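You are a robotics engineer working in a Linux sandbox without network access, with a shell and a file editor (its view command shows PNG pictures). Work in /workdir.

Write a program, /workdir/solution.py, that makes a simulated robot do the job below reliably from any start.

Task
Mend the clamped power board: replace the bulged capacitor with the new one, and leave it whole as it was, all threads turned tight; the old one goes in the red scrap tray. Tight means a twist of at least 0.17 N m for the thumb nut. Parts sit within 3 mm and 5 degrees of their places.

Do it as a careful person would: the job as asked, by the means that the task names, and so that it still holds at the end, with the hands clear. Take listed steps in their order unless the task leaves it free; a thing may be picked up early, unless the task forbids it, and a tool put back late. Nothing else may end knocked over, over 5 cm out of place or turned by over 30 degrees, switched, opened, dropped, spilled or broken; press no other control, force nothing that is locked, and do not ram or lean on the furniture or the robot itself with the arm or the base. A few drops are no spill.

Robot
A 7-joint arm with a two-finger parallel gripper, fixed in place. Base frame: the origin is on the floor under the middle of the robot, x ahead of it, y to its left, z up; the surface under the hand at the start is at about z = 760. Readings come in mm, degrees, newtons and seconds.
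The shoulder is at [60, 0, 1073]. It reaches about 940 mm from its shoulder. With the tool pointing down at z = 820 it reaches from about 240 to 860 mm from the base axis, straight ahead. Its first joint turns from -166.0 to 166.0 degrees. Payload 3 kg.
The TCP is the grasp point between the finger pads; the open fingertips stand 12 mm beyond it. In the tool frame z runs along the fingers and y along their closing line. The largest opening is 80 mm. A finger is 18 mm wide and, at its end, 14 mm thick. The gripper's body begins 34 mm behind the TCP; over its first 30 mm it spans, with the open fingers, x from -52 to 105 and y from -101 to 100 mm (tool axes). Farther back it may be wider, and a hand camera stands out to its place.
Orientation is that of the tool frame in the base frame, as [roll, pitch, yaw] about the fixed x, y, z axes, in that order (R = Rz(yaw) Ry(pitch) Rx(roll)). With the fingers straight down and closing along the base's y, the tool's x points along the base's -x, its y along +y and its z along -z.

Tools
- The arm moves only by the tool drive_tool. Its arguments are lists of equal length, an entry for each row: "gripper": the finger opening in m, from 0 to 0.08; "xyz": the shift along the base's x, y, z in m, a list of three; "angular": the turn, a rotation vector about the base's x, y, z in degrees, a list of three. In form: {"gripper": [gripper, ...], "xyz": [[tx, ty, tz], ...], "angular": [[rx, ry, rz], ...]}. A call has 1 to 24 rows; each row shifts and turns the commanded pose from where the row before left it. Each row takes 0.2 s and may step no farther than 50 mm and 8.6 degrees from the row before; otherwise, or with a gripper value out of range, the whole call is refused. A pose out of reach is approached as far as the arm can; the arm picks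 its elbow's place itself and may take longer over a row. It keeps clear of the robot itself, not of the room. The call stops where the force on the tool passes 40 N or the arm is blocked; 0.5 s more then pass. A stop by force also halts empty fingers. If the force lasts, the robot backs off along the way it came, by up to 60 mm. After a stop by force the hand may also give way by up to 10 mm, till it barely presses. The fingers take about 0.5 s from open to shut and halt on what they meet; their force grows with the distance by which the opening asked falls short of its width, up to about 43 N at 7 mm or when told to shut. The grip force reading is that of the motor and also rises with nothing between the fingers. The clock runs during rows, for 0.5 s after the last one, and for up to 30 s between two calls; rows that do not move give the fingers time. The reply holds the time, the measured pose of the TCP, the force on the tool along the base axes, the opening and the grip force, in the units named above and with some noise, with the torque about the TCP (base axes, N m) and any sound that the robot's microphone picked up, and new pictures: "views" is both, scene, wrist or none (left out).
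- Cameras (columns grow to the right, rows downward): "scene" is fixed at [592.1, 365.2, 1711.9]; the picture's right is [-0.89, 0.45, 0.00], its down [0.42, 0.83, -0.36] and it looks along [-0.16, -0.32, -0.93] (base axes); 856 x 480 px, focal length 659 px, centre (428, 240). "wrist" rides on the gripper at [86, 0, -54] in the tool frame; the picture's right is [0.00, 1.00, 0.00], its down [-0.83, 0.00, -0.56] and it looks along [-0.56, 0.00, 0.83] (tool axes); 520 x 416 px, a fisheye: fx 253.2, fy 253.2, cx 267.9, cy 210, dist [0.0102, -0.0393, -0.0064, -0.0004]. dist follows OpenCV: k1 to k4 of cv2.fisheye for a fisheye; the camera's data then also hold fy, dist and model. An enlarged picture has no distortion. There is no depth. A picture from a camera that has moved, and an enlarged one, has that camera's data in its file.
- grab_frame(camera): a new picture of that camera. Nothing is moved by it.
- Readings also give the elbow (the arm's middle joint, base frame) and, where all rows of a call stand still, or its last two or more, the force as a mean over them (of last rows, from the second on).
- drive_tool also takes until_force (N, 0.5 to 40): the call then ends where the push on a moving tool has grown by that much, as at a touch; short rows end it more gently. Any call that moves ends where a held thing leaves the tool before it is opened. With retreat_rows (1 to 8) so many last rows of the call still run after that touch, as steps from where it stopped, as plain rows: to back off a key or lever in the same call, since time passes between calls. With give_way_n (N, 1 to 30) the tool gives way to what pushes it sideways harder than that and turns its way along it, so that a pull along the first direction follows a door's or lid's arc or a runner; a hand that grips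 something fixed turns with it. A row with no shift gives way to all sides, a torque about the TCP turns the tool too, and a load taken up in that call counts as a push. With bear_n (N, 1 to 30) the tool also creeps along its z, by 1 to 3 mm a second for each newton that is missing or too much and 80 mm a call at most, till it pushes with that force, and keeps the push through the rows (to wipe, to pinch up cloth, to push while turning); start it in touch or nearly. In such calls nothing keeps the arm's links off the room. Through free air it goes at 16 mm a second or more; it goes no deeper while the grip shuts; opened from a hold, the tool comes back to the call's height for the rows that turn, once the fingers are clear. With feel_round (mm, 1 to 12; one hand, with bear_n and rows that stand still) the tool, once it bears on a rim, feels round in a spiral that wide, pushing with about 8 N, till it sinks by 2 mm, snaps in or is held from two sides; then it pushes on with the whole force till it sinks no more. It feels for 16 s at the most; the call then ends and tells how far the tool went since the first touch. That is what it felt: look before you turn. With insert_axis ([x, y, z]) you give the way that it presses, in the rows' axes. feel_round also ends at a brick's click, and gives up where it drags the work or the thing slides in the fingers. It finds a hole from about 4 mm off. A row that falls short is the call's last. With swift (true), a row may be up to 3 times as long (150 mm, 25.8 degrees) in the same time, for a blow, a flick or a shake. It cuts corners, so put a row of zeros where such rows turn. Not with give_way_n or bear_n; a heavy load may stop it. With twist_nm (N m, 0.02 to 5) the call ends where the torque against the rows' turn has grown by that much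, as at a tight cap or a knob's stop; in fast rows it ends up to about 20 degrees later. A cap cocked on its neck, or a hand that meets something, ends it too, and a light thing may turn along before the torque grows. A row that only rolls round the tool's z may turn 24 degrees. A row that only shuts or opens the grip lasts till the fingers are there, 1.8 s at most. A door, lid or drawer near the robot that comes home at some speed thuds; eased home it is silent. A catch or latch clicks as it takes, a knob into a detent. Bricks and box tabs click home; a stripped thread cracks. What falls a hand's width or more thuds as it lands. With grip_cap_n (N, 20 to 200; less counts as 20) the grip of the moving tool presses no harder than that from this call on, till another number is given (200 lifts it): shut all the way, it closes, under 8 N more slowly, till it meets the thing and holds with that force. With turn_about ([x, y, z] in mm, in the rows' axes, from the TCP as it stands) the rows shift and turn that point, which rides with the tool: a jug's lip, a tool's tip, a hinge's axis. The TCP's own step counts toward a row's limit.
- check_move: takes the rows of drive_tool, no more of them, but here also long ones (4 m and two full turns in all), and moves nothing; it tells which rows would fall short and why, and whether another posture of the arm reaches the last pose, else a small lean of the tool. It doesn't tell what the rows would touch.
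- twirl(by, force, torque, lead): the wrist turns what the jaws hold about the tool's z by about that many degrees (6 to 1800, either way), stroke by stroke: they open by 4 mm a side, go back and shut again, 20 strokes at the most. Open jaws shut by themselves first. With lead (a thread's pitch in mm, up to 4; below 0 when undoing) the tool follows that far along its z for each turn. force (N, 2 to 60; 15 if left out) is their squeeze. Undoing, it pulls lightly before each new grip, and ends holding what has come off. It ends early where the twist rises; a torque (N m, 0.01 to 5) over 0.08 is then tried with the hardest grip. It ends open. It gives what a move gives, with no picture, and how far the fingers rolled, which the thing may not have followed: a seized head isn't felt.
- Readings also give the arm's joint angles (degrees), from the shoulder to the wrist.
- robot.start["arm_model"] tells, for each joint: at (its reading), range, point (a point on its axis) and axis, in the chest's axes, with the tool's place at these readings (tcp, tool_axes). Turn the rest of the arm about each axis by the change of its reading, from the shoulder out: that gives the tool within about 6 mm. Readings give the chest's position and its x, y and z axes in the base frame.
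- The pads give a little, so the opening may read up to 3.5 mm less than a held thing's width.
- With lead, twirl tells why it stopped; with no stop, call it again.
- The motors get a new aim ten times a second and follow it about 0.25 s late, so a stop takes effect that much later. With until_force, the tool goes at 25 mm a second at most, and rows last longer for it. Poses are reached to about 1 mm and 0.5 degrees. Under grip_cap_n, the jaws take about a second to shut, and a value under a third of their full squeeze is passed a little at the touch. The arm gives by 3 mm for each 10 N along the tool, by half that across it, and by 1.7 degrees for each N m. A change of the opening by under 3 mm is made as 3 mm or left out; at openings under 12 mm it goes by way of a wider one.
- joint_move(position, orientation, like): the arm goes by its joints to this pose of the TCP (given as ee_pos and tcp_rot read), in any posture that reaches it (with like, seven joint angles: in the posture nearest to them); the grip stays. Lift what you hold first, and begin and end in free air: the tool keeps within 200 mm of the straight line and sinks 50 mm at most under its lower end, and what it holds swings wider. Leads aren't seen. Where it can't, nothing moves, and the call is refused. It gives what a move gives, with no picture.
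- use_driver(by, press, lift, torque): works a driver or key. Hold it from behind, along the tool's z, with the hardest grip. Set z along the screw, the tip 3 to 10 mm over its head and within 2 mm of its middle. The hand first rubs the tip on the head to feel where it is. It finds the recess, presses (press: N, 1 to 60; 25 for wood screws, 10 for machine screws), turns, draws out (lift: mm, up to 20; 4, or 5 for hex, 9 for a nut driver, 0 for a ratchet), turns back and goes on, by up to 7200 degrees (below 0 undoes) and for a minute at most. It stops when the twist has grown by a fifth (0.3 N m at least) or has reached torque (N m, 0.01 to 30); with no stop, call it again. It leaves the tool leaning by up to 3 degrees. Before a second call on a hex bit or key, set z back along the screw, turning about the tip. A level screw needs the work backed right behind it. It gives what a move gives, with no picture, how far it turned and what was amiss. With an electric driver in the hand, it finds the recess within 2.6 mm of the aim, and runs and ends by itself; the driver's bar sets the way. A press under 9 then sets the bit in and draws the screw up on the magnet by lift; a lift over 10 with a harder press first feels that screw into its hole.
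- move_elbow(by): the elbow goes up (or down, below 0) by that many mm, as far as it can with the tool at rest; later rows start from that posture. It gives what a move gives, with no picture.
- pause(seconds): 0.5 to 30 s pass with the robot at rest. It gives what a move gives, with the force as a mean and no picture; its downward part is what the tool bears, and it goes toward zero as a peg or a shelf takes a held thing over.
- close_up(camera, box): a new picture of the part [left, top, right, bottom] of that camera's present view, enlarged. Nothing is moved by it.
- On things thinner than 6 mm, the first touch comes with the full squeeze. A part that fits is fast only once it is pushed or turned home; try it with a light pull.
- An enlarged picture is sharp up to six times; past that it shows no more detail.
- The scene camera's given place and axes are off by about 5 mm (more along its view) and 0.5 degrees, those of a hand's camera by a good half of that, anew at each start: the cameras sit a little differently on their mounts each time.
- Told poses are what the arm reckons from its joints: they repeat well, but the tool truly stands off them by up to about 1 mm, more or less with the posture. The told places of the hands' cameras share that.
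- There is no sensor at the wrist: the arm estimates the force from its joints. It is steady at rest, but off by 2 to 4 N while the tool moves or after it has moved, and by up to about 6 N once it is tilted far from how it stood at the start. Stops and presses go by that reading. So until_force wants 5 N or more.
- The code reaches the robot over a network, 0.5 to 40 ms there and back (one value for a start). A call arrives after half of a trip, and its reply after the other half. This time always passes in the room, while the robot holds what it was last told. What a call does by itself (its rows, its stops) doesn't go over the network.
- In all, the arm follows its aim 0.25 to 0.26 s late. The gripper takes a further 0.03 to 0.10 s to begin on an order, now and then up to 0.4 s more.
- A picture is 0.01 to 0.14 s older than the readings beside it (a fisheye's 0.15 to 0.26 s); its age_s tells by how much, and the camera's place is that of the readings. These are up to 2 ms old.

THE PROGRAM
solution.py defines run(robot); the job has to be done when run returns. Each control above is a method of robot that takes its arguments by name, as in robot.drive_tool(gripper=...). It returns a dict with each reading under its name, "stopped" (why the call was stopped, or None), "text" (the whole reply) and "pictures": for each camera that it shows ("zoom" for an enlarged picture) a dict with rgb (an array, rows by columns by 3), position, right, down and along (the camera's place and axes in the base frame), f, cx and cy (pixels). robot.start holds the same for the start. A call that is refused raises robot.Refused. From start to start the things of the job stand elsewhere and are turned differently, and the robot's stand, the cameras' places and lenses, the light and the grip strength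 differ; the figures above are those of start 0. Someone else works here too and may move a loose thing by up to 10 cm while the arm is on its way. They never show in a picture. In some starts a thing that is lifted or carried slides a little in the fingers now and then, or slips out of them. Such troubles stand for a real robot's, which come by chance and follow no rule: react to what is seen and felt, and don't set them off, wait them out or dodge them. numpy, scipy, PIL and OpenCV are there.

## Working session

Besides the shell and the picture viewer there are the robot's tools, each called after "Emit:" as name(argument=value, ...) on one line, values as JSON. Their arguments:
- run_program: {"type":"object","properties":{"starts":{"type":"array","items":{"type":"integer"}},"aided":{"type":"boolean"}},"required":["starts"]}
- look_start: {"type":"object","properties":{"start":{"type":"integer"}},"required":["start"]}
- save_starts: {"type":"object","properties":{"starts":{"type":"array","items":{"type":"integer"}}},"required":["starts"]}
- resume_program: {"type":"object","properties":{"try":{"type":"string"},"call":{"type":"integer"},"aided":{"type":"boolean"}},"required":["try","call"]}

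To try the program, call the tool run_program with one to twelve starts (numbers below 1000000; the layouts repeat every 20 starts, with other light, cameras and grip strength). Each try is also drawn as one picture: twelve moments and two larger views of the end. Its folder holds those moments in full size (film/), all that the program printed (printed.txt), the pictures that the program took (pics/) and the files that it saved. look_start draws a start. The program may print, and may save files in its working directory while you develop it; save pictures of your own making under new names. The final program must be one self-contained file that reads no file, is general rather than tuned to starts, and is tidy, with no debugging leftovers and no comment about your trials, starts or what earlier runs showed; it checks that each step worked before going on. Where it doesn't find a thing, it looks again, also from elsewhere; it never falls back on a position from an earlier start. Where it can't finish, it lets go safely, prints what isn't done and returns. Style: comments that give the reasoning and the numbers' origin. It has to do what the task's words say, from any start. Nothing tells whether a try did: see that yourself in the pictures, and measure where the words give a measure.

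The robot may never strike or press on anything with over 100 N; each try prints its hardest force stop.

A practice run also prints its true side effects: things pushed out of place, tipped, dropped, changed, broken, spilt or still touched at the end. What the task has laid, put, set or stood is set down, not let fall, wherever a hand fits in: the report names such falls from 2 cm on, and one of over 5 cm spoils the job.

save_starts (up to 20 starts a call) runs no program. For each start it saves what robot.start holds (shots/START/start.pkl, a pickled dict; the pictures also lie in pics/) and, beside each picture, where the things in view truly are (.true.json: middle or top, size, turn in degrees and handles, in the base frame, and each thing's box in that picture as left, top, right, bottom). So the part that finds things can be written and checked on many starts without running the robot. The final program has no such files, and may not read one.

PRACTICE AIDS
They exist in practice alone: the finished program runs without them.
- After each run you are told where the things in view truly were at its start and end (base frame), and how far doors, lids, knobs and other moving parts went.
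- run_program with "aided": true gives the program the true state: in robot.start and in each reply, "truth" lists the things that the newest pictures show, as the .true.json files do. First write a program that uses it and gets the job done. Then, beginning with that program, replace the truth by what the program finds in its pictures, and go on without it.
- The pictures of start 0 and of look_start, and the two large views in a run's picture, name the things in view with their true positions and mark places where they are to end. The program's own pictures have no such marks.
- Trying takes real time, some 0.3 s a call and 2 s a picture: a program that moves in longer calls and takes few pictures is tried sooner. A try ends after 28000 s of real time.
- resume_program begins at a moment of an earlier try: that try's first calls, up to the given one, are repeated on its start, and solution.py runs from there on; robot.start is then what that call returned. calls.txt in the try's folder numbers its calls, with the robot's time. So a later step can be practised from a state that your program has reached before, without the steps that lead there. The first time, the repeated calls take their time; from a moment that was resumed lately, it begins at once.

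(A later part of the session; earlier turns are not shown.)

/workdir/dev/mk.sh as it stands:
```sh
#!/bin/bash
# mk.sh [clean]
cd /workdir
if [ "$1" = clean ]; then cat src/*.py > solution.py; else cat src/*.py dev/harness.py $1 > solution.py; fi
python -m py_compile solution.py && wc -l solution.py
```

Emit:
run_program(starts=[2071,2077,2062,2065,2068,2079], aided=true)

```text
start 2071: the program ran to its end; ended at 1539 s after 540 calls; force stops 0; side effects: none; picture: runs/081_start2071/film.png
truly, at the start (base frame, mm): hold-down bar middle [410.0, -220.0, 830.0], turned -90.0 degrees; new capacitor middle [369.0, -445.0, 785.0], turned -67.0 degrees; thumb nut middle [410.0, -126.0, 841.0], turned -90.0 degrees; thumb nut middle [410.0, -314.0, 841.0], turned -90.0 degrees; bulged capacitor middle [410.0, -220.0, 806.0], turned -90.0 degrees; scrap top [430.0, 5.0, 764.0], turned -90.0 degrees; small parts cabinet middle [655.0, -110.0, 884.0], turned 90.0 degrees; red scrap tray middle [430.0, 5.0, 775.0], turned -90.0 degrees; capacitor holder middle [369.0, -445.0, 768.0], turned -67.0 degrees
truly, at the end (base frame, mm): hold-down bar middle [410.0, -220.0, 830.0], turned -90.0 degrees; new capacitor middle [410.0, -220.0, 806.0], turned -90.0 degrees; thumb nut middle [410.0, -126.0, 841.0], turned -82.0 degrees; thumb nut middle [410.0, -314.0, 841.0], turned 94.0 degrees; bulged capacitor middle [434.0, 8.0, 776.0], turned 12.0 degrees; scrap top [430.0, 5.0, 764.0], turned -90.0 degrees; red scrap tray middle [430.0, 5.0, 775.0], turned -90.0 degrees; small parts cabinet middle [655.0, -110.0, 884.0], turned 90.0 degrees
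Trying again: the thumb nut slipped out of the fingers.
Trying again: the thumb nut slipped out of the fingers.
Trying again: the bulged capacitor slipped out of the fingers.
Trying again: the bar isn't where it was a moment ago.
The board is mended.

start 2077: the program ran to its end; ended at 1479 s after 513 calls; force stops 0; side effects: none; picture: runs/081_start2077/film.png
truly, at the start (base frame, mm): hold-down bar middle [220.0, 560.0, 830.0], turned 0.0 degrees; new capacitor middle [414.0, 483.0, 785.0], turned 5.0 degrees; thumb nut middle [126.0, 560.0, 841.0], turned 0.0 degrees; thumb nut middle [314.0, 560.0, 841.0], turned 0.0 degrees; bulged capacitor middle [220.0, 560.0, 806.0], turned 0.0 degrees; scrap top [-5.0, 580.0, 764.0], turned 0.0 degrees; capacitor holder middle [414.0, 483.0, 768.0], turned 5.0 degrees; red scrap tray middle [-5.0, 580.0, 775.0], turned 0.0 degrees; small parts cabinet middle [110.0, 805.0, 884.0], turned 180.0 degrees
truly, at the end (base frame, mm): hold-down bar middle [220.0, 560.0, 830.0], turned 0.0 degrees; new capacitor middle [220.0, 560.0, 806.0], turned 0.0 degrees; thumb nut middle [126.0, 560.0, 841.0], turned 171.0 degrees; thumb nut middle [314.0, 560.0, 841.0], turned 112.0 degrees; bulged capacitor middle [-4.0, 563.0, 776.0], turned 0.0 degrees; scrap top [-5.0, 580.0, 764.0], turned 0.0 degrees; red scrap tray middle [-5.0, 580.0, 775.0], turned 0.0 degrees; small parts cabinet middle [110.0, 805.0, 884.0], turned 180.0 degrees
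Trying again: the thumb nut slipped out of the fingers.
Trying again: the thumb nut slipped out of the fingers.
Trying again: the thumb nut slipped out of the fingers.
The board is mended.

start 2062: the program ran to its end; ended at 3477 s after 1556 calls; force stops 0; side effects: none; picture: runs/081_start2062/film.png
truly, at the start (base frame, mm): hold-down bar middle [587.0, 205.0, 830.0], turned -45.0 degrees; new capacitor middle [781.0, 34.0, 785.0], turned -30.0 degrees; thumb nut middle [520.0, 272.0, 841.0], turned -45.0 degrees; thumb nut middle [653.0, 139.0, 841.0], turned -45.0 degrees; bulged capacitor middle [587.0, 205.0, 806.0], turned -45.0 degrees; scrap top [442.0, 378.0, 764.0], turned -45.0 degrees
truly, at the end (base frame, mm): hold-down bar middle [587.0, 205.0, 830.0], turned -45.0 degrees; new capacitor middle [781.0, 34.0, 785.0], turned -30.0 degrees; thumb nut middle [19.0, -230.0, 53.0], turned 150.0 degrees; thumb nut middle [519.0, 137.0, 767.0], turned -152.0 degrees; bulged capacitor middle [587.0, 205.0, 806.0], turned -45.0 degrees; scrap top [442.0, 378.0, 764.0], turned -45.0 degrees; capacitor holder middle [781.0, 34.0, 768.0], turned -30.0 degrees; small parts cabinet middle [682.0, 456.0, 884.0], turned 135.0 degrees; red scrap tray middle [442.0, 378.0, 775.0], turned -45.0 degrees
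Trying again: the thumb nut slipped out of the fingers.
Trying again: the thumb nut slipped out of the fingers.
Trying again: the thumb nut isn't to be found.
Trying again: the thumb nut isn't to be found.
Stopped: the thumb nut isn't to be found. Not done: take off the second nut; lift off the bar; put the bulged capacitor in the tray; fit the new capacitor; put the bar back; tighten the first nut; tighten the second nut; see that the bulged capacitor is still in the tray.

start 2065: the program ran to its end; ended at 1344 s after 500 calls; force stops 0; side effects: none; picture: runs/081_start2065/film.png
truly, at the start (base frame, mm): hold-down bar middle [481.0, 240.0, 830.0], turned -45.0 degrees; new capacitor middle [631.0, 102.0, 785.0], turned -50.0 degrees; thumb nut middle [414.0, 307.0, 841.0], turned -45.0 degrees; thumb nut middle [547.0, 174.0, 841.0], turned -45.0 degrees; bulged capacitor middle [481.0, 240.0, 806.0], turned -45.0 degrees; scrap top [336.0, 414.0, 764.0], turned -45.0 degrees; red scrap tray middle [336.0, 414.0, 775.0], turned -45.0 degrees; small parts cabinet middle [576.0, 491.0, 884.0], turned 135.0 degrees
truly, at the end (base frame, mm): hold-down bar middle [481.0, 241.0, 830.0], turned -45.0 degrees; new capacitor middle [481.0, 241.0, 806.0], turned -45.0 degrees; thumb nut middle [414.0, 307.0, 841.0], turned 111.0 degrees; thumb nut middle [547.0, 174.0, 841.0], turned -64.0 degrees; bulged capacitor middle [316.0, 394.0, 776.0], turned -45.0 degrees; scrap top [336.0, 414.0, 764.0], turned -45.0 degrees; red scrap tray middle [336.0, 414.0, 775.0], turned -45.0 degrees; small parts cabinet middle [576.0, 491.0, 884.0], turned 135.0 degrees
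Trying again: the thumb nut slipped out of the fingers.
Trying again: the bar slipped out of the fingers.
Trying again: the thumb nut slipped out of the fingers.
The board is mended.

start 2068: the program ran to its end; ended at 1522 s after 555 calls; force stops 1, the hardest at 40 N; side effects: none; picture: runs/081_start2068/film.png
truly, at the start (base frame, mm): hold-down bar middle [510.0, -170.0, 830.0], turned -90.0 degrees; new capacitor middle [438.0, -371.0, 785.0], turned -83.0 degrees; thumb nut middle [510.0, -76.0, 841.0], turned -90.0 degrees; thumb nut middle [510.0, -264.0, 841.0], turned -90.0 degrees; bulged capacitor middle [510.0, -170.0, 806.0], turned -90.0 degrees; scrap top [530.0, 55.0, 764.0], turned -90.0 degrees; capacitor holder middle [438.0, -371.0, 768.0], turned -83.0 degrees
truly, at the end (base frame, mm): hold-down bar middle [510.0, -170.0, 830.0], turned -90.0 degrees; new capacitor middle [510.0, -170.0, 806.0], turned -90.0 degrees; thumb nut middle [510.0, -76.0, 841.0], turned 97.0 degrees; thumb nut middle [510.0, -264.0, 841.0], turned 127.0 degrees; bulged capacitor middle [505.0, 52.0, 776.0], turned -90.0 degrees; scrap top [530.0, 55.0, 764.0], turned -90.0 degrees; red scrap tray middle [530.0, 55.0, 775.0], turned -90.0 degrees; small parts cabinet middle [755.0, -60.0, 884.0], turned 90.0 degrees
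Trying again: the thumb nut slipped out of the fingers.
Trying again: the thumb nut slipped out of the fingers.
Trying again: the thumb nut slipped out of the fingers.
The board is mended.

start 2079: the program ran to its end; ended at 1609 s after 557 calls; force stops 0; side effects: none; picture: runs/081_start2079/film.png
truly, at the start (base frame, mm): hold-down bar middle [460.0, -270.0, 830.0], turned -90.0 degrees; new capacitor middle [496.0, -473.0, 785.0], turned -91.0 degrees; thumb nut middle [460.0, -176.0, 841.0], turned -90.0 degrees; thumb nut middle [460.0, -364.0, 841.0], turned -90.0 degrees; bulged capacitor middle [460.0, -270.0, 806.0], turned -90.0 degrees; scrap top [480.0, -45.0, 764.0], turned -90.0 degrees; capacitor holder middle [496.0, -473.0, 768.0], turned -91.0 degrees; small drawer marked RESISTORS middle [712.0, -272.0, 967.0], slid to 0.0 (shut 0.0, open 110.0); small drawer marked FEET middle [712.0, -160.0, 967.0], slid to 0.0 (shut 0.0, open 110.0); red scrap tray middle [480.0, -45.0, 775.0], turned -90.0 degrees; small parts cabinet middle [705.0, -160.0, 884.0], turned 90.0 degrees
truly, at the end (base frame, mm): hold-down bar middle [460.0, -270.0, 830.0], turned -90.0 degrees; new capacitor middle [460.0, -270.0, 806.0], turned -90.0 degrees; thumb nut middle [460.0, -176.0, 841.0], turned -76.0 degrees; thumb nut middle [460.0, -364.0, 841.0], turned 150.0 degrees; bulged capacitor middle [459.0, -47.0, 776.0], turned -90.0 degrees; scrap top [480.0, -45.0, 764.0], turned -90.0 degrees; red scrap tray middle [480.0, -45.0, 775.0], turned -90.0 degrees; small drawer marked FEET middle [712.0, -160.0, 967.0], slid to 0.0 (shut 0.0, open 110.0); small parts cabinet middle [705.0, -160.0, 884.0], turned 90.0 degrees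; small drawer marked RESISTORS middle [712.0, -272.0, 967.0], slid to 0.0 (shut 0.0, open 110.0)
truly, parts that move: small drawer marked RESISTORS slides from 0 (shut) to 110 (open) mm: 0 at the start, 0 to 0 on the way, 0 at the end; small drawer marked FEET slides from 0 (shut) to 110 (open) mm: 0 at the start, 0 to 0 on the way, 0 at the end
Trying again: the thumb nut slipped out of the fingers.
Trying again: the thumb nut slipped out of the fingers.
Trying again: the thumb nut isn't where it was a moment ago.
The board is mended.
```

```bash
cd /workdir; grep -E "TROUBLE|INJECT|>> (find|take|park|tip)|TRUTH thumb|==== " runs/081_start2062/log.txt | cut -c1-130 | head -36; echo; grep -h -E "INJECT|>> tip_over True|has turned" runs/081_*/log.txt | cut -c1-70; grep -h "TROUBLE the bar isn" -B5 runs/081_start2071/log.txt | cut -c1-200; grep -h "passed its limit" runs/081_start2068/log.txt | cut -c1-120
```

```text
      TRUTH thumb nut(520 272 841|-45 t0)
      TRUTH thumb nut(653 139 841|-45 t0)
==== STEP thumb nut take_off after call 48
      TRUTH thumb nut(94 1 84|179 t0)
      TRUTH thumb nut(94 1 86|-1 t0)
      TRUTH thumb nut(94 1 92|8 t0)
INJECT grip stop
INJECT drop thumb nut (93.9 1.2 117.1|100.5 r-0.0 p-0.4) w 0.0
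!!! TROUBLE the thumb nut slipped out of the fingers
      TRUTH thumb nut(94 1 87|8 t0)
    >> find thumb nut (94.1 -0.1 94.0|-90.0 r0.0 p0.2) mid [94.11 -0.11 87.05] cpu 29.9
      TRUTH thumb nut(94 1 87|7 t0)
      TRUTH thumb nut(95 2 92|82 t0)
      TRUTH thumb nut(95 1 115|82 t0)
      TRUTH thumb nut(95 2 115|82 t0)
      TRUTH thumb nut(-0 -96 103|-106 t0)
      TRUTH thumb nut(-0 -96 23|-107 t0)
      TRUTH thumb nut(-0 -96 7|-107 t0)
      TRUTH thumb nut(0 -95 7|-107 t0)
    >> park thumb nut(0.0 -95.0 14.0|-90.0 r0.0 p0.0) cpu 3.9
    >> find thumb nut (-0.3 -96.9 14.2|-90.0 r0.1 p0.0) mid [ -0.33 -96.9    7.2 ] cpu 0.3
==== STEP thumb nut take_off after call 129
      TRUTH thumb nut(-94 1 84|180 t0)
      TRUTH thumb nut(-94 1 86|-0 t0)
      TRUTH thumb nut(-94 2 92|30 t0)
      TRUTH thumb nut(-94 1 115|30 t0)
      TRUTH thumb nut(-93 1 115|30 t0)
INJECT drop thumb nut (-123.5 -59.5 117.3|-39.0 r0.1 p-0.2) w 0.0
!!! TROUBLE the thumb nut slipped out of the fingers
      TRUTH thumb nut(-94 -708 -707|-165 t0)
!!! TROUBLE the hand can't get there
!!! TROUBLE the hand can't get there
!!! TROUBLE the hand can't get there
!!! TROUBLE the hand can't get there
!!! TROUBLE the hand can't get there
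!!! TROUBLE the hand can't get there

INJECT grip stop
INJECT drop thumb nut (93.9 1.2 117.1|100.5 r-0.0 p-0.4) w 0.0
INJECT drop thumb nut (-123.5 -59.5 117.3|-39.0 r0.1 p-0.2) w 0.0
INJECT grip stop
INJECT drop thumb nut (-132.8 -81.4 116.6|-95.5 r0.2 p0.6) w 0.0
INJECT drop bar (145.2 -99.4 56.3|-0.2 r0.0 p-0.0) w 0.0
INJECT drop thumb nut (199.6 90.7 75.9|-119.9 r0.3 p0.3) w 0.0
INJECT grip stop
INJECT drop thumb nut (93.7 1.7 117.0|109.9 r0.0 p-0.1) w 0.0
INJECT drop thumb nut (134.1 3.0 119.6|-82.4 r-0.2 p0.3) w 0.0
INJECT drop thumb nut (-39.6 -71.4 115.7|-90.0 r-0.2 p0.6) w 0.0
INJECT grip stop
INJECT drop thumb nut (159.9 25.7 117.7|66.5 r-0.5 p0.1) w 0.0
INJECT drop thumb nut (-94.2 -1.1 116.7|79.5 r0.0 p-0.5) w 0.0
INJECT drop bulged capacitor (-75.4 7.4 147.7|-29.8 r0.0 p-0.3) w 0.0
INJECT grip stop
INJECT drop thumb nut (93.2 -0.8 117.2|111.1 r-0.2 p-0.2) w 0.0
INJECT drop thumb nut (-21.1 -96.4 62.2|-89.8 r-0.1 p-0.2) w 0.0
INJECT drop thumb nut (-21.4 -96.4 114.8|-74.8 r0.6 p-0.4) w 0.0
INJECT grip stop
INJECT drop thumb nut (-92.7 0.5 117.5|79.0 r-0.1 p0.1) w 0.0
INJECT drop thumb nut (231.7 -33.3 115.1|-90.0 r0.0 p-0.7) w 0.0
337 grab_frame look<refit<take<fetch<lay_bar
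      FIT  bar_shape [337] (360.7 1.4 8.2|-90.2 r0.0 p0.1) d [ 0.21 -0.07  0.03] hand [ -5.96   0.56 -40.1 ] 0.08 {'end': 0.0, 'hole': 0.21, 'side': 0.0}
338 close_up look_at<refit<take<fetch<lay_bar
339 close_up look_at<refit<take<fetch<lay_bar
      FIT  bar_shape [337] (360.9 1.7 8.2|-90.2 r-0.0 p0.1) d [ 0.5  -0.24  0.06] hand [ -6.25   0.73 -40.07] 0.08 {'end': 0.0, 'hole': 0.21, 'side': 0.0}
!!! TROUBLE the bar isn't where it was a moment ago
184 t643 shift<feel_to<set_down<park<take_off (-174.6 -94.8 14.5|-0.1 r0.2 p-0.1) F [-0.1, -1.1, -0.6] w 11.8 44.0 q7 -8
```

```bash
cd /workdir && python - <<'E'
import re,glob
rows=[]
for f in sorted(glob.glob('runs/*/log.txt')):
    ls=open(f,errors='ignore').read().split('\n')
    for i,l in enumerate(ls):
        if 'TROUBLE the thumb nut slipped' in l:
            pos=[re.search(r'\((\S+) (\S+) (\S+)\|',x) for x in ls[max(0,i-14):i] if re.match(r'\d+ t\d|INJECT drop',x)]
            pos=[tuple(float(v) for v in m.groups()) for m in pos if m]
            if len(pos)<2: continue
            inj=any('INJECT drop' in x for x in ls[i-3:i])
            end=None
            for x in ls[i+1:]:
                m=re.search(r'>> find thumb nut.*mid \[\s*(\S+)\s+(\S+)\s+(\S+?)\s*\]',x)
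                if m: end=tuple(round(float(v)) for v in m.groups()); break
                if "isn't to be found" in x: end='LOST'; break
            rows.append((f.split('/')[1],'inj' if inj else 'nat',tuple(round(v) for v in pos[-1]),tuple(round(a-b) for a,b in zip(pos[-1],pos[-2])),end))
print(len(rows))
for r in rows:
    if r[2][2]>50: print(r[0][:3],*r[1:])
E
grep -h ">> park thumb" runs/0[67]*/log.txt runs/08*/log.txt | sed -E 's/.*nut\((\S+) (\S+) .*/\1 \2/' | awk '{k=($2<-60)?"front":"side"; c[k]++} END{for(k in c)print k,c[k]}'
```

```text
58
029 nat (0, -95, 115) (95, -94, -7) (7, -90, 7)
036 inj (120, -8, 118) (-79, 24, 4) (292, 1, 12)
036 inj (-81, -102, 55) (1, 0, 19) (-82, -102, 7)
037 inj (-139, -96, 54) (0, -1, -60) (-138, -97, 7)
037 inj (-100, -99, 112) (0, 0, -4) (-98, -99, 7)
047 inj (201, -31, 56) (0, 0, 19) (202, -30, 7)
047 inj (-137, -87, 115) (-42, -86, -8) (-134, -84, 7)
050 inj (130, -5, 120) (36, -4, -3) (142, 0, 7)
050 inj (121, -2, 118) (-79, 8, 3) (375, 143, 8)
050 inj (-57, -38, 117) (-56, 59, 3) (-43, -99, 7)
050 inj (95, 1, 109) (2, 0, -11) (115, 81, 40)
050 nat (203, 68, 118) (84, -13, 0) (201, 66, 7)
051 inj (121, -10, 117) (-80, 30, 3) (145, -21, 7)
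051 inj (160, -90, 54) (0, 0, -60) (161, -90, 7)
051 inj (0, -94, 71) (0, -1, -44) (0, -94, 7)
051 inj (186, 0, 119) (91, 0, -4) (163, -2, 7)
051 inj (94, 1, 121) (0, 0, 19) LOST
056 inj (161, -62, 116) (67, -62, -7) (152, -54, 7)
056 inj (94, 1, 119) (0, 0, 20) (94, 0, 87)
056 nat (4, -81, 115) (98, -81, -7) (-6, -75, 7)
057 nat (-14, -80, 116) (81, -81, -7) (5, -69, 7)
058 nat (-8, -87, 115) (7, -8, 0) (-21, -69, 7)
058 nat (-132, -80, 115) (-4, -10, -2) (-132, -77, 7)
060 nat (202, -26, 120) (17, -5, 0) (177, -80, 7)
061 inj (200, 41, 66) (0, 0, -48) (201, 40, 7)
061 inj (-86, -26, 120) (10, -26, -3) (-86, -24, 36)
061 inj (201, 40, 95) (0, 0, 59) (202, 41, 7)
061 inj (91, -23, 118) (9, 72, 3) (121, -68, 12)
062 nat (180, -80, 114) (86, -81, -8) (176, -78, 7)
064 nat (0, -83, 116) (93, -82, -8) (-6, -78, 7)
066 nat (1, -96, 115) (0, 0, 78) (-44, -76, 12)
076 nat (94, 1, 118) (-108, 37, 5) (156, -8, 12)
077 nat (159, -89, 115) (64, -88, -7) (155, -83, 7)
079 nat (141, 19, 117) (-58, -23, 4) (154, 25, 7)
079 nat (118, 10, 117) (-36, -13, 3) (331, 63, 12)
080 nat (-1, -93, 114) (15, -15, -1) (-6, -90, 7)
081 inj (94, 1, 117) (0, 0, 17) (94, 0, 87)
081 inj (-124, -60, 117) (-30, -61, -6) LOST
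081 inj (-133, -81, 117) (-8, -17, -1) (-131, -80, 7)
081 inj (200, 91, 76) (0, 0, 39) (201, 89, 7)
081 inj (94, 2, 117) (0, 1, 17) (94, 0, 87)
081 inj (134, 3, 120) (-66, -6, 3) (207, 3, 7)
081 inj (-40, -71, 116) (-17, 25, 1) (-31, -84, 7)
081 inj (160, 26, 118) (67, 26, -7) (154, 24, 7)
081 inj (-94, -1, 117) (0, 0, 17) (-94, 0, 87)
081 inj (93, -1, 117) (0, 0, 17) (94, 0, 87)
081 inj (-21, -96, 62) (0, 0, -52) (-20, -95, 7)
081 inj (-21, -96, 115) (0, 0, 78) (-19, -96, 7)
081 inj (-93, 0, 118) (0, 0, 18) (-94, 0, 87)
081 inj (232, -33, 115) (-26, 6, 1) (251, -39, 7)
side 30
front 64
```

```bash
cd /workdir && dev/mk.sh clean && awk 'length>120' solution.py; cp solution.py dev/sol_082.py; (python -m pyflakes solution.py 2>/dev/null || true); grep -n "open(\|truth\|INJECT" solution.py; diff dev/sol_078.py solution.py | grep '^>' | grep '#\|"""'
```

```text
1811 solution.py
>         """Other poses with much the same outline: a capacitor with its ends swapped, the bar on its next face."""
>         """A nut or the bar on its edge, or a capacitor on its head."""
>         # Where the bar lies along the board, only its ends may be out of the studs' and capacitors' way.
>                 # Caught again by a thinner way across it, it still has to be set down.
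>         """Sets the fingers. Their knock on a part can count as a force on the tool and stop the call
>         with the part already held, so a stop is no trouble here: they are only told again."""
>         # What slips just as it is lifted falls back into its place.
>             # From over one end of the bar, as little as half of it is in the picture.
>             # It may not lie as it seemed to, so it is looked at afresh from all sides.
>             # Another loose part could be swept off the table, and may have been knocked aside since it was seen.
>             # The shut fingertips are 18 by 28 mm, so 7 mm aside they still meet the part's middle.
>         """Choices for tipping over a part that stands on the table at this pose. Pushed from the side
>         it would only slide, so the fingertips press on the edge of its top and draw that over its foot."""
>         """Tips the part over if it needs that and stands on the table with room round it. Gives whether it did."""
>             # It couldn't be taken properly where it lay, so it isn't to go back there.
>             # The bar has too few places for that.
```

Emit:
run_program(starts=[48150,48151,48152,48153,48154,48155,48156,48157,48158,48159])

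```text
start 48150: the program ran to its end; ended at 1179 s after 431 calls; force stops 0; side effects: none; picture: runs/082_start48150/film.png
truly, at the start (base frame, mm): hold-down bar middle [552.0, 240.0, 830.0], turned -45.0 degrees; new capacitor middle [773.0, 139.0, 785.0], turned -37.0 degrees; thumb nut middle [485.0, 307.0, 841.0], turned -45.0 degrees; thumb nut middle [618.0, 174.0, 841.0], turned -45.0 degrees; bulged capacitor middle [552.0, 240.0, 806.0], turned -45.0 degrees; scrap top [407.0, 414.0, 764.0], turned -45.0 degrees; red scrap tray middle [407.0, 414.0, 775.0], turned -45.0 degrees; small parts cabinet middle [647.0, 491.0, 884.0], turned 135.0 degrees
truly, at the end (base frame, mm): hold-down bar middle [551.0, 241.0, 830.0], turned -45.0 degrees; new capacitor middle [552.0, 240.0, 806.0], turned -45.0 degrees; thumb nut middle [485.0, 307.0, 841.0], turned 71.0 degrees; thumb nut middle [618.0, 174.0, 841.0], turned -141.0 degrees; bulged capacitor middle [388.0, 394.0, 776.0], turned -45.0 degrees; scrap top [407.0, 414.0, 764.0], turned -45.0 degrees; red scrap tray middle [407.0, 414.0, 775.0], turned -45.0 degrees; small parts cabinet middle [647.0, 491.0, 884.0], turned 135.0 degrees
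The board is mended.

start 48151: the program ran to its end; ended at 1184 s after 423 calls; force stops 0; side effects: none; picture: runs/082_start48151/film.png
truly, at the start (base frame, mm): hold-down bar middle [410.0, -220.0, 830.0], turned -90.0 degrees; new capacitor middle [369.0, -445.0, 785.0], turned -67.0 degrees; thumb nut middle [410.0, -126.0, 841.0], turned -90.0 degrees; thumb nut middle [410.0, -314.0, 841.0], turned -90.0 degrees; bulged capacitor middle [410.0, -220.0, 806.0], turned -90.0 degrees; scrap top [430.0, 5.0, 764.0], turned -90.0 degrees; small parts cabinet middle [655.0, -110.0, 884.0], turned 90.0 degrees; red scrap tray middle [430.0, 5.0, 775.0], turned -90.0 degrees
truly, at the end (base frame, mm): hold-down bar middle [411.0, -220.0, 830.0], turned -90.0 degrees; new capacitor middle [410.0, -220.0, 806.0], turned -90.0 degrees; thumb nut middle [410.0, -126.0, 841.0], turned -111.0 degrees; thumb nut middle [410.0, -314.0, 841.0], turned -40.0 degrees; bulged capacitor middle [408.0, 7.0, 776.0], turned -90.0 degrees; scrap top [430.0, 5.0, 764.0], turned -90.0 degrees; red scrap tray middle [430.0, 5.0, 775.0], turned -90.0 degrees; small parts cabinet middle [655.0, -110.0, 884.0], turned 90.0 degrees
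The board is mended.

start 48152: the program ran to its end; ended at 1185 s after 430 calls; force stops 0; side effects: none; picture: runs/082_start48152/film.png
truly, at the start (base frame, mm): hold-down bar middle [481.0, 240.0, 830.0], turned -45.0 degrees; new capacitor middle [686.0, 154.0, 785.0], turned -43.0 degrees; thumb nut middle [414.0, 307.0, 841.0], turned -45.0 degrees; thumb nut middle [547.0, 174.0, 841.0], turned -45.0 degrees; bulged capacitor middle [481.0, 240.0, 806.0], turned -45.0 degrees; scrap top [336.0, 414.0, 764.0], turned -45.0 degrees; small parts cabinet middle [576.0, 491.0, 884.0], turned 135.0 degrees; red scrap tray middle [336.0, 414.0, 775.0], turned -45.0 degrees; capacitor holder middle [686.0, 154.0, 768.0], turned -43.0 degrees
truly, at the end (base frame, mm): hold-down bar middle [481.0, 240.0, 830.0], turned -45.0 degrees; new capacitor middle [481.0, 240.0, 806.0], turned -45.0 degrees; thumb nut middle [414.0, 307.0, 841.0], turned 112.0 degrees; thumb nut middle [547.0, 174.0, 841.0], turned -141.0 degrees; bulged capacitor middle [322.0, 396.0, 776.0], turned -45.0 degrees; scrap top [336.0, 414.0, 764.0], turned -45.0 degrees; red scrap tray middle [336.0, 414.0, 775.0], turned -45.0 degrees; small parts cabinet middle [576.0, 491.0, 884.0], turned 135.0 degrees
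The board is mended.

start 48153: the program ran to its end; ended at 1227 s after 447 calls; force stops 0; side effects: none; picture: runs/082_start48153/film.png
truly, at the start (base frame, mm): hold-down bar middle [516.0, 64.0, 830.0], turned -45.0 degrees; new capacitor middle [716.0, -56.0, 785.0], turned -66.0 degrees; thumb nut middle [450.0, 130.0, 841.0], turned -45.0 degrees; thumb nut middle [583.0, -3.0, 841.0], turned -45.0 degrees; bulged capacitor middle [516.0, 64.0, 806.0], turned -45.0 degrees; scrap top [371.0, 237.0, 764.0], turned -45.0 degrees; small drawer marked SALVAGE middle [538.0, 399.0, 967.0], slid to 0.0 (shut 0.0, open 110.0); small drawer marked FEET middle [617.0, 320.0, 967.0], slid to 0.0 (shut 0.0, open 110.0); small parts cabinet middle [612.0, 315.0, 884.0], turned 135.0 degrees; small drawer marked RESISTORS middle [696.0, 241.0, 967.0], slid to 0.0 (shut 0.0, open 110.0); red scrap tray middle [371.0, 237.0, 775.0], turned -45.0 degrees
truly, at the end (base frame, mm): hold-down bar middle [517.0, 63.0, 830.0], turned -45.0 degrees; new capacitor middle [516.0, 64.0, 806.0], turned -45.0 degrees; thumb nut middle [450.0, 130.0, 841.0], turned -126.0 degrees; thumb nut middle [583.0, -3.0, 841.0], turned -61.0 degrees; bulged capacitor middle [352.0, 216.0, 776.0], turned -45.0 degrees; scrap top [371.0, 237.0, 764.0], turned -45.0 degrees; red scrap tray middle [371.0, 237.0, 775.0], turned -45.0 degrees; small drawer marked SALVAGE middle [538.0, 399.0, 967.0], slid to 0.0 (shut 0.0, open 110.0); small drawer marked FEET middle [617.0, 320.0, 967.0], slid to 0.0 (shut 0.0, open 110.0); small parts cabinet middle [612.0, 315.0, 884.0], turned 135.0 degrees; small drawer marked RESISTORS middle [696.0, 241.0, 967.0],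 slid to 0.0 (shut 0.0, open 110.0)
truly, parts that move: small drawer marked SALVAGE slides from 0 (shut) to 110 (open) mm: 0 at the start, 0 to 0 on the way, 0 at the end; small drawer marked FEET slides from 0 (shut) to 110 (open) mm: 0 at the start, 0 to 0 on the way, 0 at the end; small drawer marked RESISTORS slides from 0 (shut) to 110 (open) mm: 0 at the start, 0 to 0 on the way, 0 at the end
Trying again: the thumb nut slipped out of the fingers.
The board is mended.

start 48154: the program ran to its end; ended at 1234 s after 434 calls; force stops 0; side effects: none; picture: runs/082_start48154/film.png
truly, at the start (base frame, mm): hold-down bar middle [410.0, -170.0, 830.0], turned -90.0 degrees; new capacitor middle [433.0, -356.0, 785.0], turned -103.0 degrees; thumb nut middle [410.0, -76.0, 841.0], turned -90.0 degrees; thumb nut middle [410.0, -264.0, 841.0], turned -90.0 degrees; bulged capacitor middle [410.0, -170.0, 806.0], turned -90.0 degrees; scrap top [430.0, 55.0, 764.0], turned -90.0 degrees; small parts cabinet middle [655.0, -60.0, 884.0], turned 90.0 degrees; red scrap tray middle [430.0, 55.0, 775.0], turned -90.0 degrees; capacitor holder middle [433.0, -356.0, 768.0], turned -103.0 degrees
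truly, at the end (base frame, mm): hold-down bar middle [410.0, -170.0, 830.0], turned -90.0 degrees; new capacitor middle [410.0, -170.0, 806.0], turned -90.0 degrees; thumb nut middle [410.0, -76.0, 841.0], turned -169.0 degrees; thumb nut middle [410.0, -264.0, 841.0], turned -38.0 degrees; bulged capacitor middle [401.0, 55.0, 776.0], turned -91.0 degrees; scrap top [430.0, 55.0, 764.0], turned -90.0 degrees; red scrap tray middle [430.0, 55.0, 775.0], turned -90.0 degrees; small parts cabinet middle [655.0, -60.0, 884.0], turned 90.0 degrees
Trying again: the thumb nut slipped out of the fingers.
Trying again: the bar slipped out of the fingers.
The board is mended.

start 48155: the program ran to its end; ended at 1189 s after 433 calls; force stops 0; side effects: none; picture: runs/082_start48155/film.png
truly, at the start (base frame, mm): hold-down bar middle [552.0, 240.0, 830.0], turned -45.0 degrees; new capacitor middle [767.0, 145.0, 785.0], turned -32.0 degrees; thumb nut middle [485.0, 307.0, 841.0], turned -45.0 degrees; thumb nut middle [618.0, 174.0, 841.0], turned -45.0 degrees; bulged capacitor middle [552.0, 240.0, 806.0], turned -45.0 degrees; scrap top [407.0, 414.0, 764.0], turned -45.0 degrees; red scrap tray middle [407.0, 414.0, 775.0], turned -45.0 degrees; small drawer marked FEET middle [652.0, 496.0, 967.0], slid to 0.0 (shut 0.0, open 110.0); small drawer marked RESISTORS middle [731.0, 417.0, 967.0], slid to 0.0 (shut 0.0, open 110.0); small drawer marked SALVAGE middle [573.0, 576.0, 967.0], slid to 0.0 (shut 0.0, open 110.0); small parts cabinet middle [647.0, 491.0, 884.0], turned 135.0 degrees
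truly, at the end (base frame, mm): hold-down bar middle [552.0, 241.0, 830.0], turned -45.0 degrees; new capacitor middle [552.0, 240.0, 806.0], turned -45.0 degrees; thumb nut middle [485.0, 307.0, 841.0], turned 69.0 degrees; thumb nut middle [618.0, 174.0, 841.0], turned -147.0 degrees; bulged capacitor middle [391.0, 394.0, 776.0], turned -45.0 degrees; scrap top [407.0, 414.0, 764.0], turned -45.0 degrees; red scrap tray middle [407.0, 414.0, 775.0], turned -45.0 degrees; small drawer marked SALVAGE middle [573.0, 576.0, 967.0], slid to 0.0 (shut 0.0, open 110.0); small drawer marked FEET middle [652.0, 496.0, 967.0], slid to 0.0 (shut 0.0, open 110.0); small parts cabinet middle [647.0, 491.0, 884.0], turned 135.0 degrees; small drawer marked RESISTORS middle [731.0, 417.0, 967.0], slid to 0.0 (shut 0.0, open 110.0)
truly, parts that move: small drawer marked FEET slides from 0 (shut) to 110 (open) mm: 0 at the start, 0 to 0 on the way, 0 at the end; small drawer marked RESISTORS slides from 0 (shut) to 110 (open) mm: 0 at the start, 0 to 0 on the way, 0 at the end; small drawer marked SALVAGE slides from 0 (shut) to 110 (open) mm: 0 at the start, 0 to 0 on the way, 0 at the end
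The board is mended.

start 48156: the program ran to its end; ended at 1213 s after 452 calls; force stops 0; side effects: none; picture: runs/082_start48156/film.png
truly, at the start (base frame, mm): hold-down bar middle [622.0, 170.0, 830.0], turned -45.0 degrees; new capacitor middle [857.0, 50.0, 785.0], turned -38.0 degrees; thumb nut middle [556.0, 236.0, 841.0], turned -45.0 degrees; thumb nut middle [689.0, 103.0, 841.0], turned -45.0 degrees; bulged capacitor middle [622.0, 170.0, 806.0], turned -45.0 degrees; scrap top [477.0, 343.0, 764.0], turned -45.0 degrees
truly, at the end (base frame, mm): hold-down bar middle [622.0, 169.0, 830.0], turned -45.0 degrees; new capacitor middle [622.0, 170.0, 806.0], turned -45.0 degrees; thumb nut middle [556.0, 236.0, 841.0], turned 111.0 degrees; thumb nut middle [689.0, 103.0, 841.0], turned 9.0 degrees; bulged capacitor middle [465.0, 326.0, 776.0], turned -45.0 degrees; scrap top [477.0, 343.0, 764.0], turned -45.0 degrees; red scrap tray middle [477.0, 343.0, 775.0], turned -45.0 degrees; small parts cabinet middle [718.0, 421.0, 884.0], turned 135.0 degrees
The board is mended.

start 48157: the program ran to its end; ended at 1187 s after 435 calls; force stops 0; side effects: none; picture: runs/082_start48157/film.png
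truly, at the start (base frame, mm): hold-down bar middle [220.0, 560.0, 830.0], turned 0.0 degrees; new capacitor middle [414.0, 483.0, 785.0], turned 5.0 degrees; thumb nut middle [126.0, 560.0, 841.0], turned 0.0 degrees; thumb nut middle [314.0, 560.0, 841.0], turned 0.0 degrees; bulged capacitor middle [220.0, 560.0, 806.0], turned 0.0 degrees; scrap top [-5.0, 580.0, 764.0], turned 0.0 degrees; capacitor holder middle [414.0, 483.0, 768.0], turned 5.0 degrees
truly, at the end (base frame, mm): hold-down bar middle [220.0, 560.0, 830.0], turned 0.0 degrees; new capacitor middle [220.0, 560.0, 806.0], turned 0.0 degrees; thumb nut middle [126.0, 560.0, 841.0], turned 156.0 degrees; thumb nut middle [314.0, 560.0, 841.0], turned -39.0 degrees; bulged capacitor middle [-2.0, 553.0, 776.0], turned 0.0 degrees; scrap top [-5.0, 580.0, 764.0], turned 0.0 degrees; red scrap tray middle [-5.0, 580.0, 775.0], turned 0.0 degrees; small parts cabinet middle [110.0, 805.0, 884.0], turned 180.0 degrees
The board is mended.

start 48158: the program ran to its end; ended at 1182 s after 428 calls; force stops 0; side effects: none; picture: runs/082_start48158/film.png
truly, at the start (base frame, mm): hold-down bar middle [410.0, 240.0, 830.0], turned -45.0 degrees; new capacitor middle [485.0, 66.0, 785.0], turned -59.0 degrees; thumb nut middle [344.0, 307.0, 841.0], turned -45.0 degrees; thumb nut middle [477.0, 174.0, 841.0], turned -45.0 degrees; bulged capacitor middle [410.0, 240.0, 806.0], turned -45.0 degrees; scrap top [265.0, 414.0, 764.0], turned -45.0 degrees; small parts cabinet middle [506.0, 491.0, 884.0], turned 135.0 degrees; red scrap tray middle [265.0, 414.0, 775.0], turned -45.0 degrees; capacitor holder middle [485.0, 66.0, 768.0], turned -59.0 degrees
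truly, at the end (base frame, mm): hold-down bar middle [411.0, 240.0, 830.0], turned -45.0 degrees; new capacitor middle [410.0, 240.0, 806.0], turned -45.0 degrees; thumb nut middle [344.0, 307.0, 841.0], turned -66.0 degrees; thumb nut middle [477.0, 174.0, 841.0], turned -102.0 degrees; bulged capacitor middle [249.0, 400.0, 776.0], turned -45.0 degrees; scrap top [265.0, 414.0, 764.0], turned -45.0 degrees; red scrap tray middle [265.0, 414.0, 775.0], turned -45.0 degrees; small parts cabinet middle [506.0, 491.0, 884.0], turned 135.0 degrees
The board is mended.

start 48159: the program ran to its end; ended at 1213 s after 435 calls; force stops 0; side effects: none; picture: runs/082_start48159/film.png
truly, at the start (base frame, mm): hold-down bar middle [460.0, -270.0, 830.0], turned -90.0 degrees; new capacitor middle [496.0, -473.0, 785.0], turned -91.0 degrees; thumb nut middle [460.0, -176.0, 841.0], turned -90.0 degrees; thumb nut middle [460.0, -364.0, 841.0], turned -90.0 degrees; bulged capacitor middle [460.0, -270.0, 806.0], turned -90.0 degrees; scrap top [480.0, -45.0, 764.0], turned -90.0 degrees; red scrap tray middle [480.0, -45.0, 775.0], turned -90.0 degrees; small parts cabinet middle [705.0, -160.0, 884.0], turned 90.0 degrees
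truly, at the end (base frame, mm): hold-down bar middle [460.0, -271.0, 830.0], turned -90.0 degrees; new capacitor middle [460.0, -270.0, 806.0], turned -90.0 degrees; thumb nut middle [460.0, -176.0, 841.0], turned -158.0 degrees; thumb nut middle [460.0, -364.0, 841.0], turned -25.0 degrees; bulged capacitor middle [459.0, -46.0, 776.0], turned -90.0 degrees; scrap top [480.0, -45.0, 764.0], turned -90.0 degrees; red scrap tray middle [480.0, -45.0, 775.0], turned -90.0 degrees; small parts cabinet middle [705.0, -160.0, 884.0], turned 90.0 degrees
The board is mended.
```

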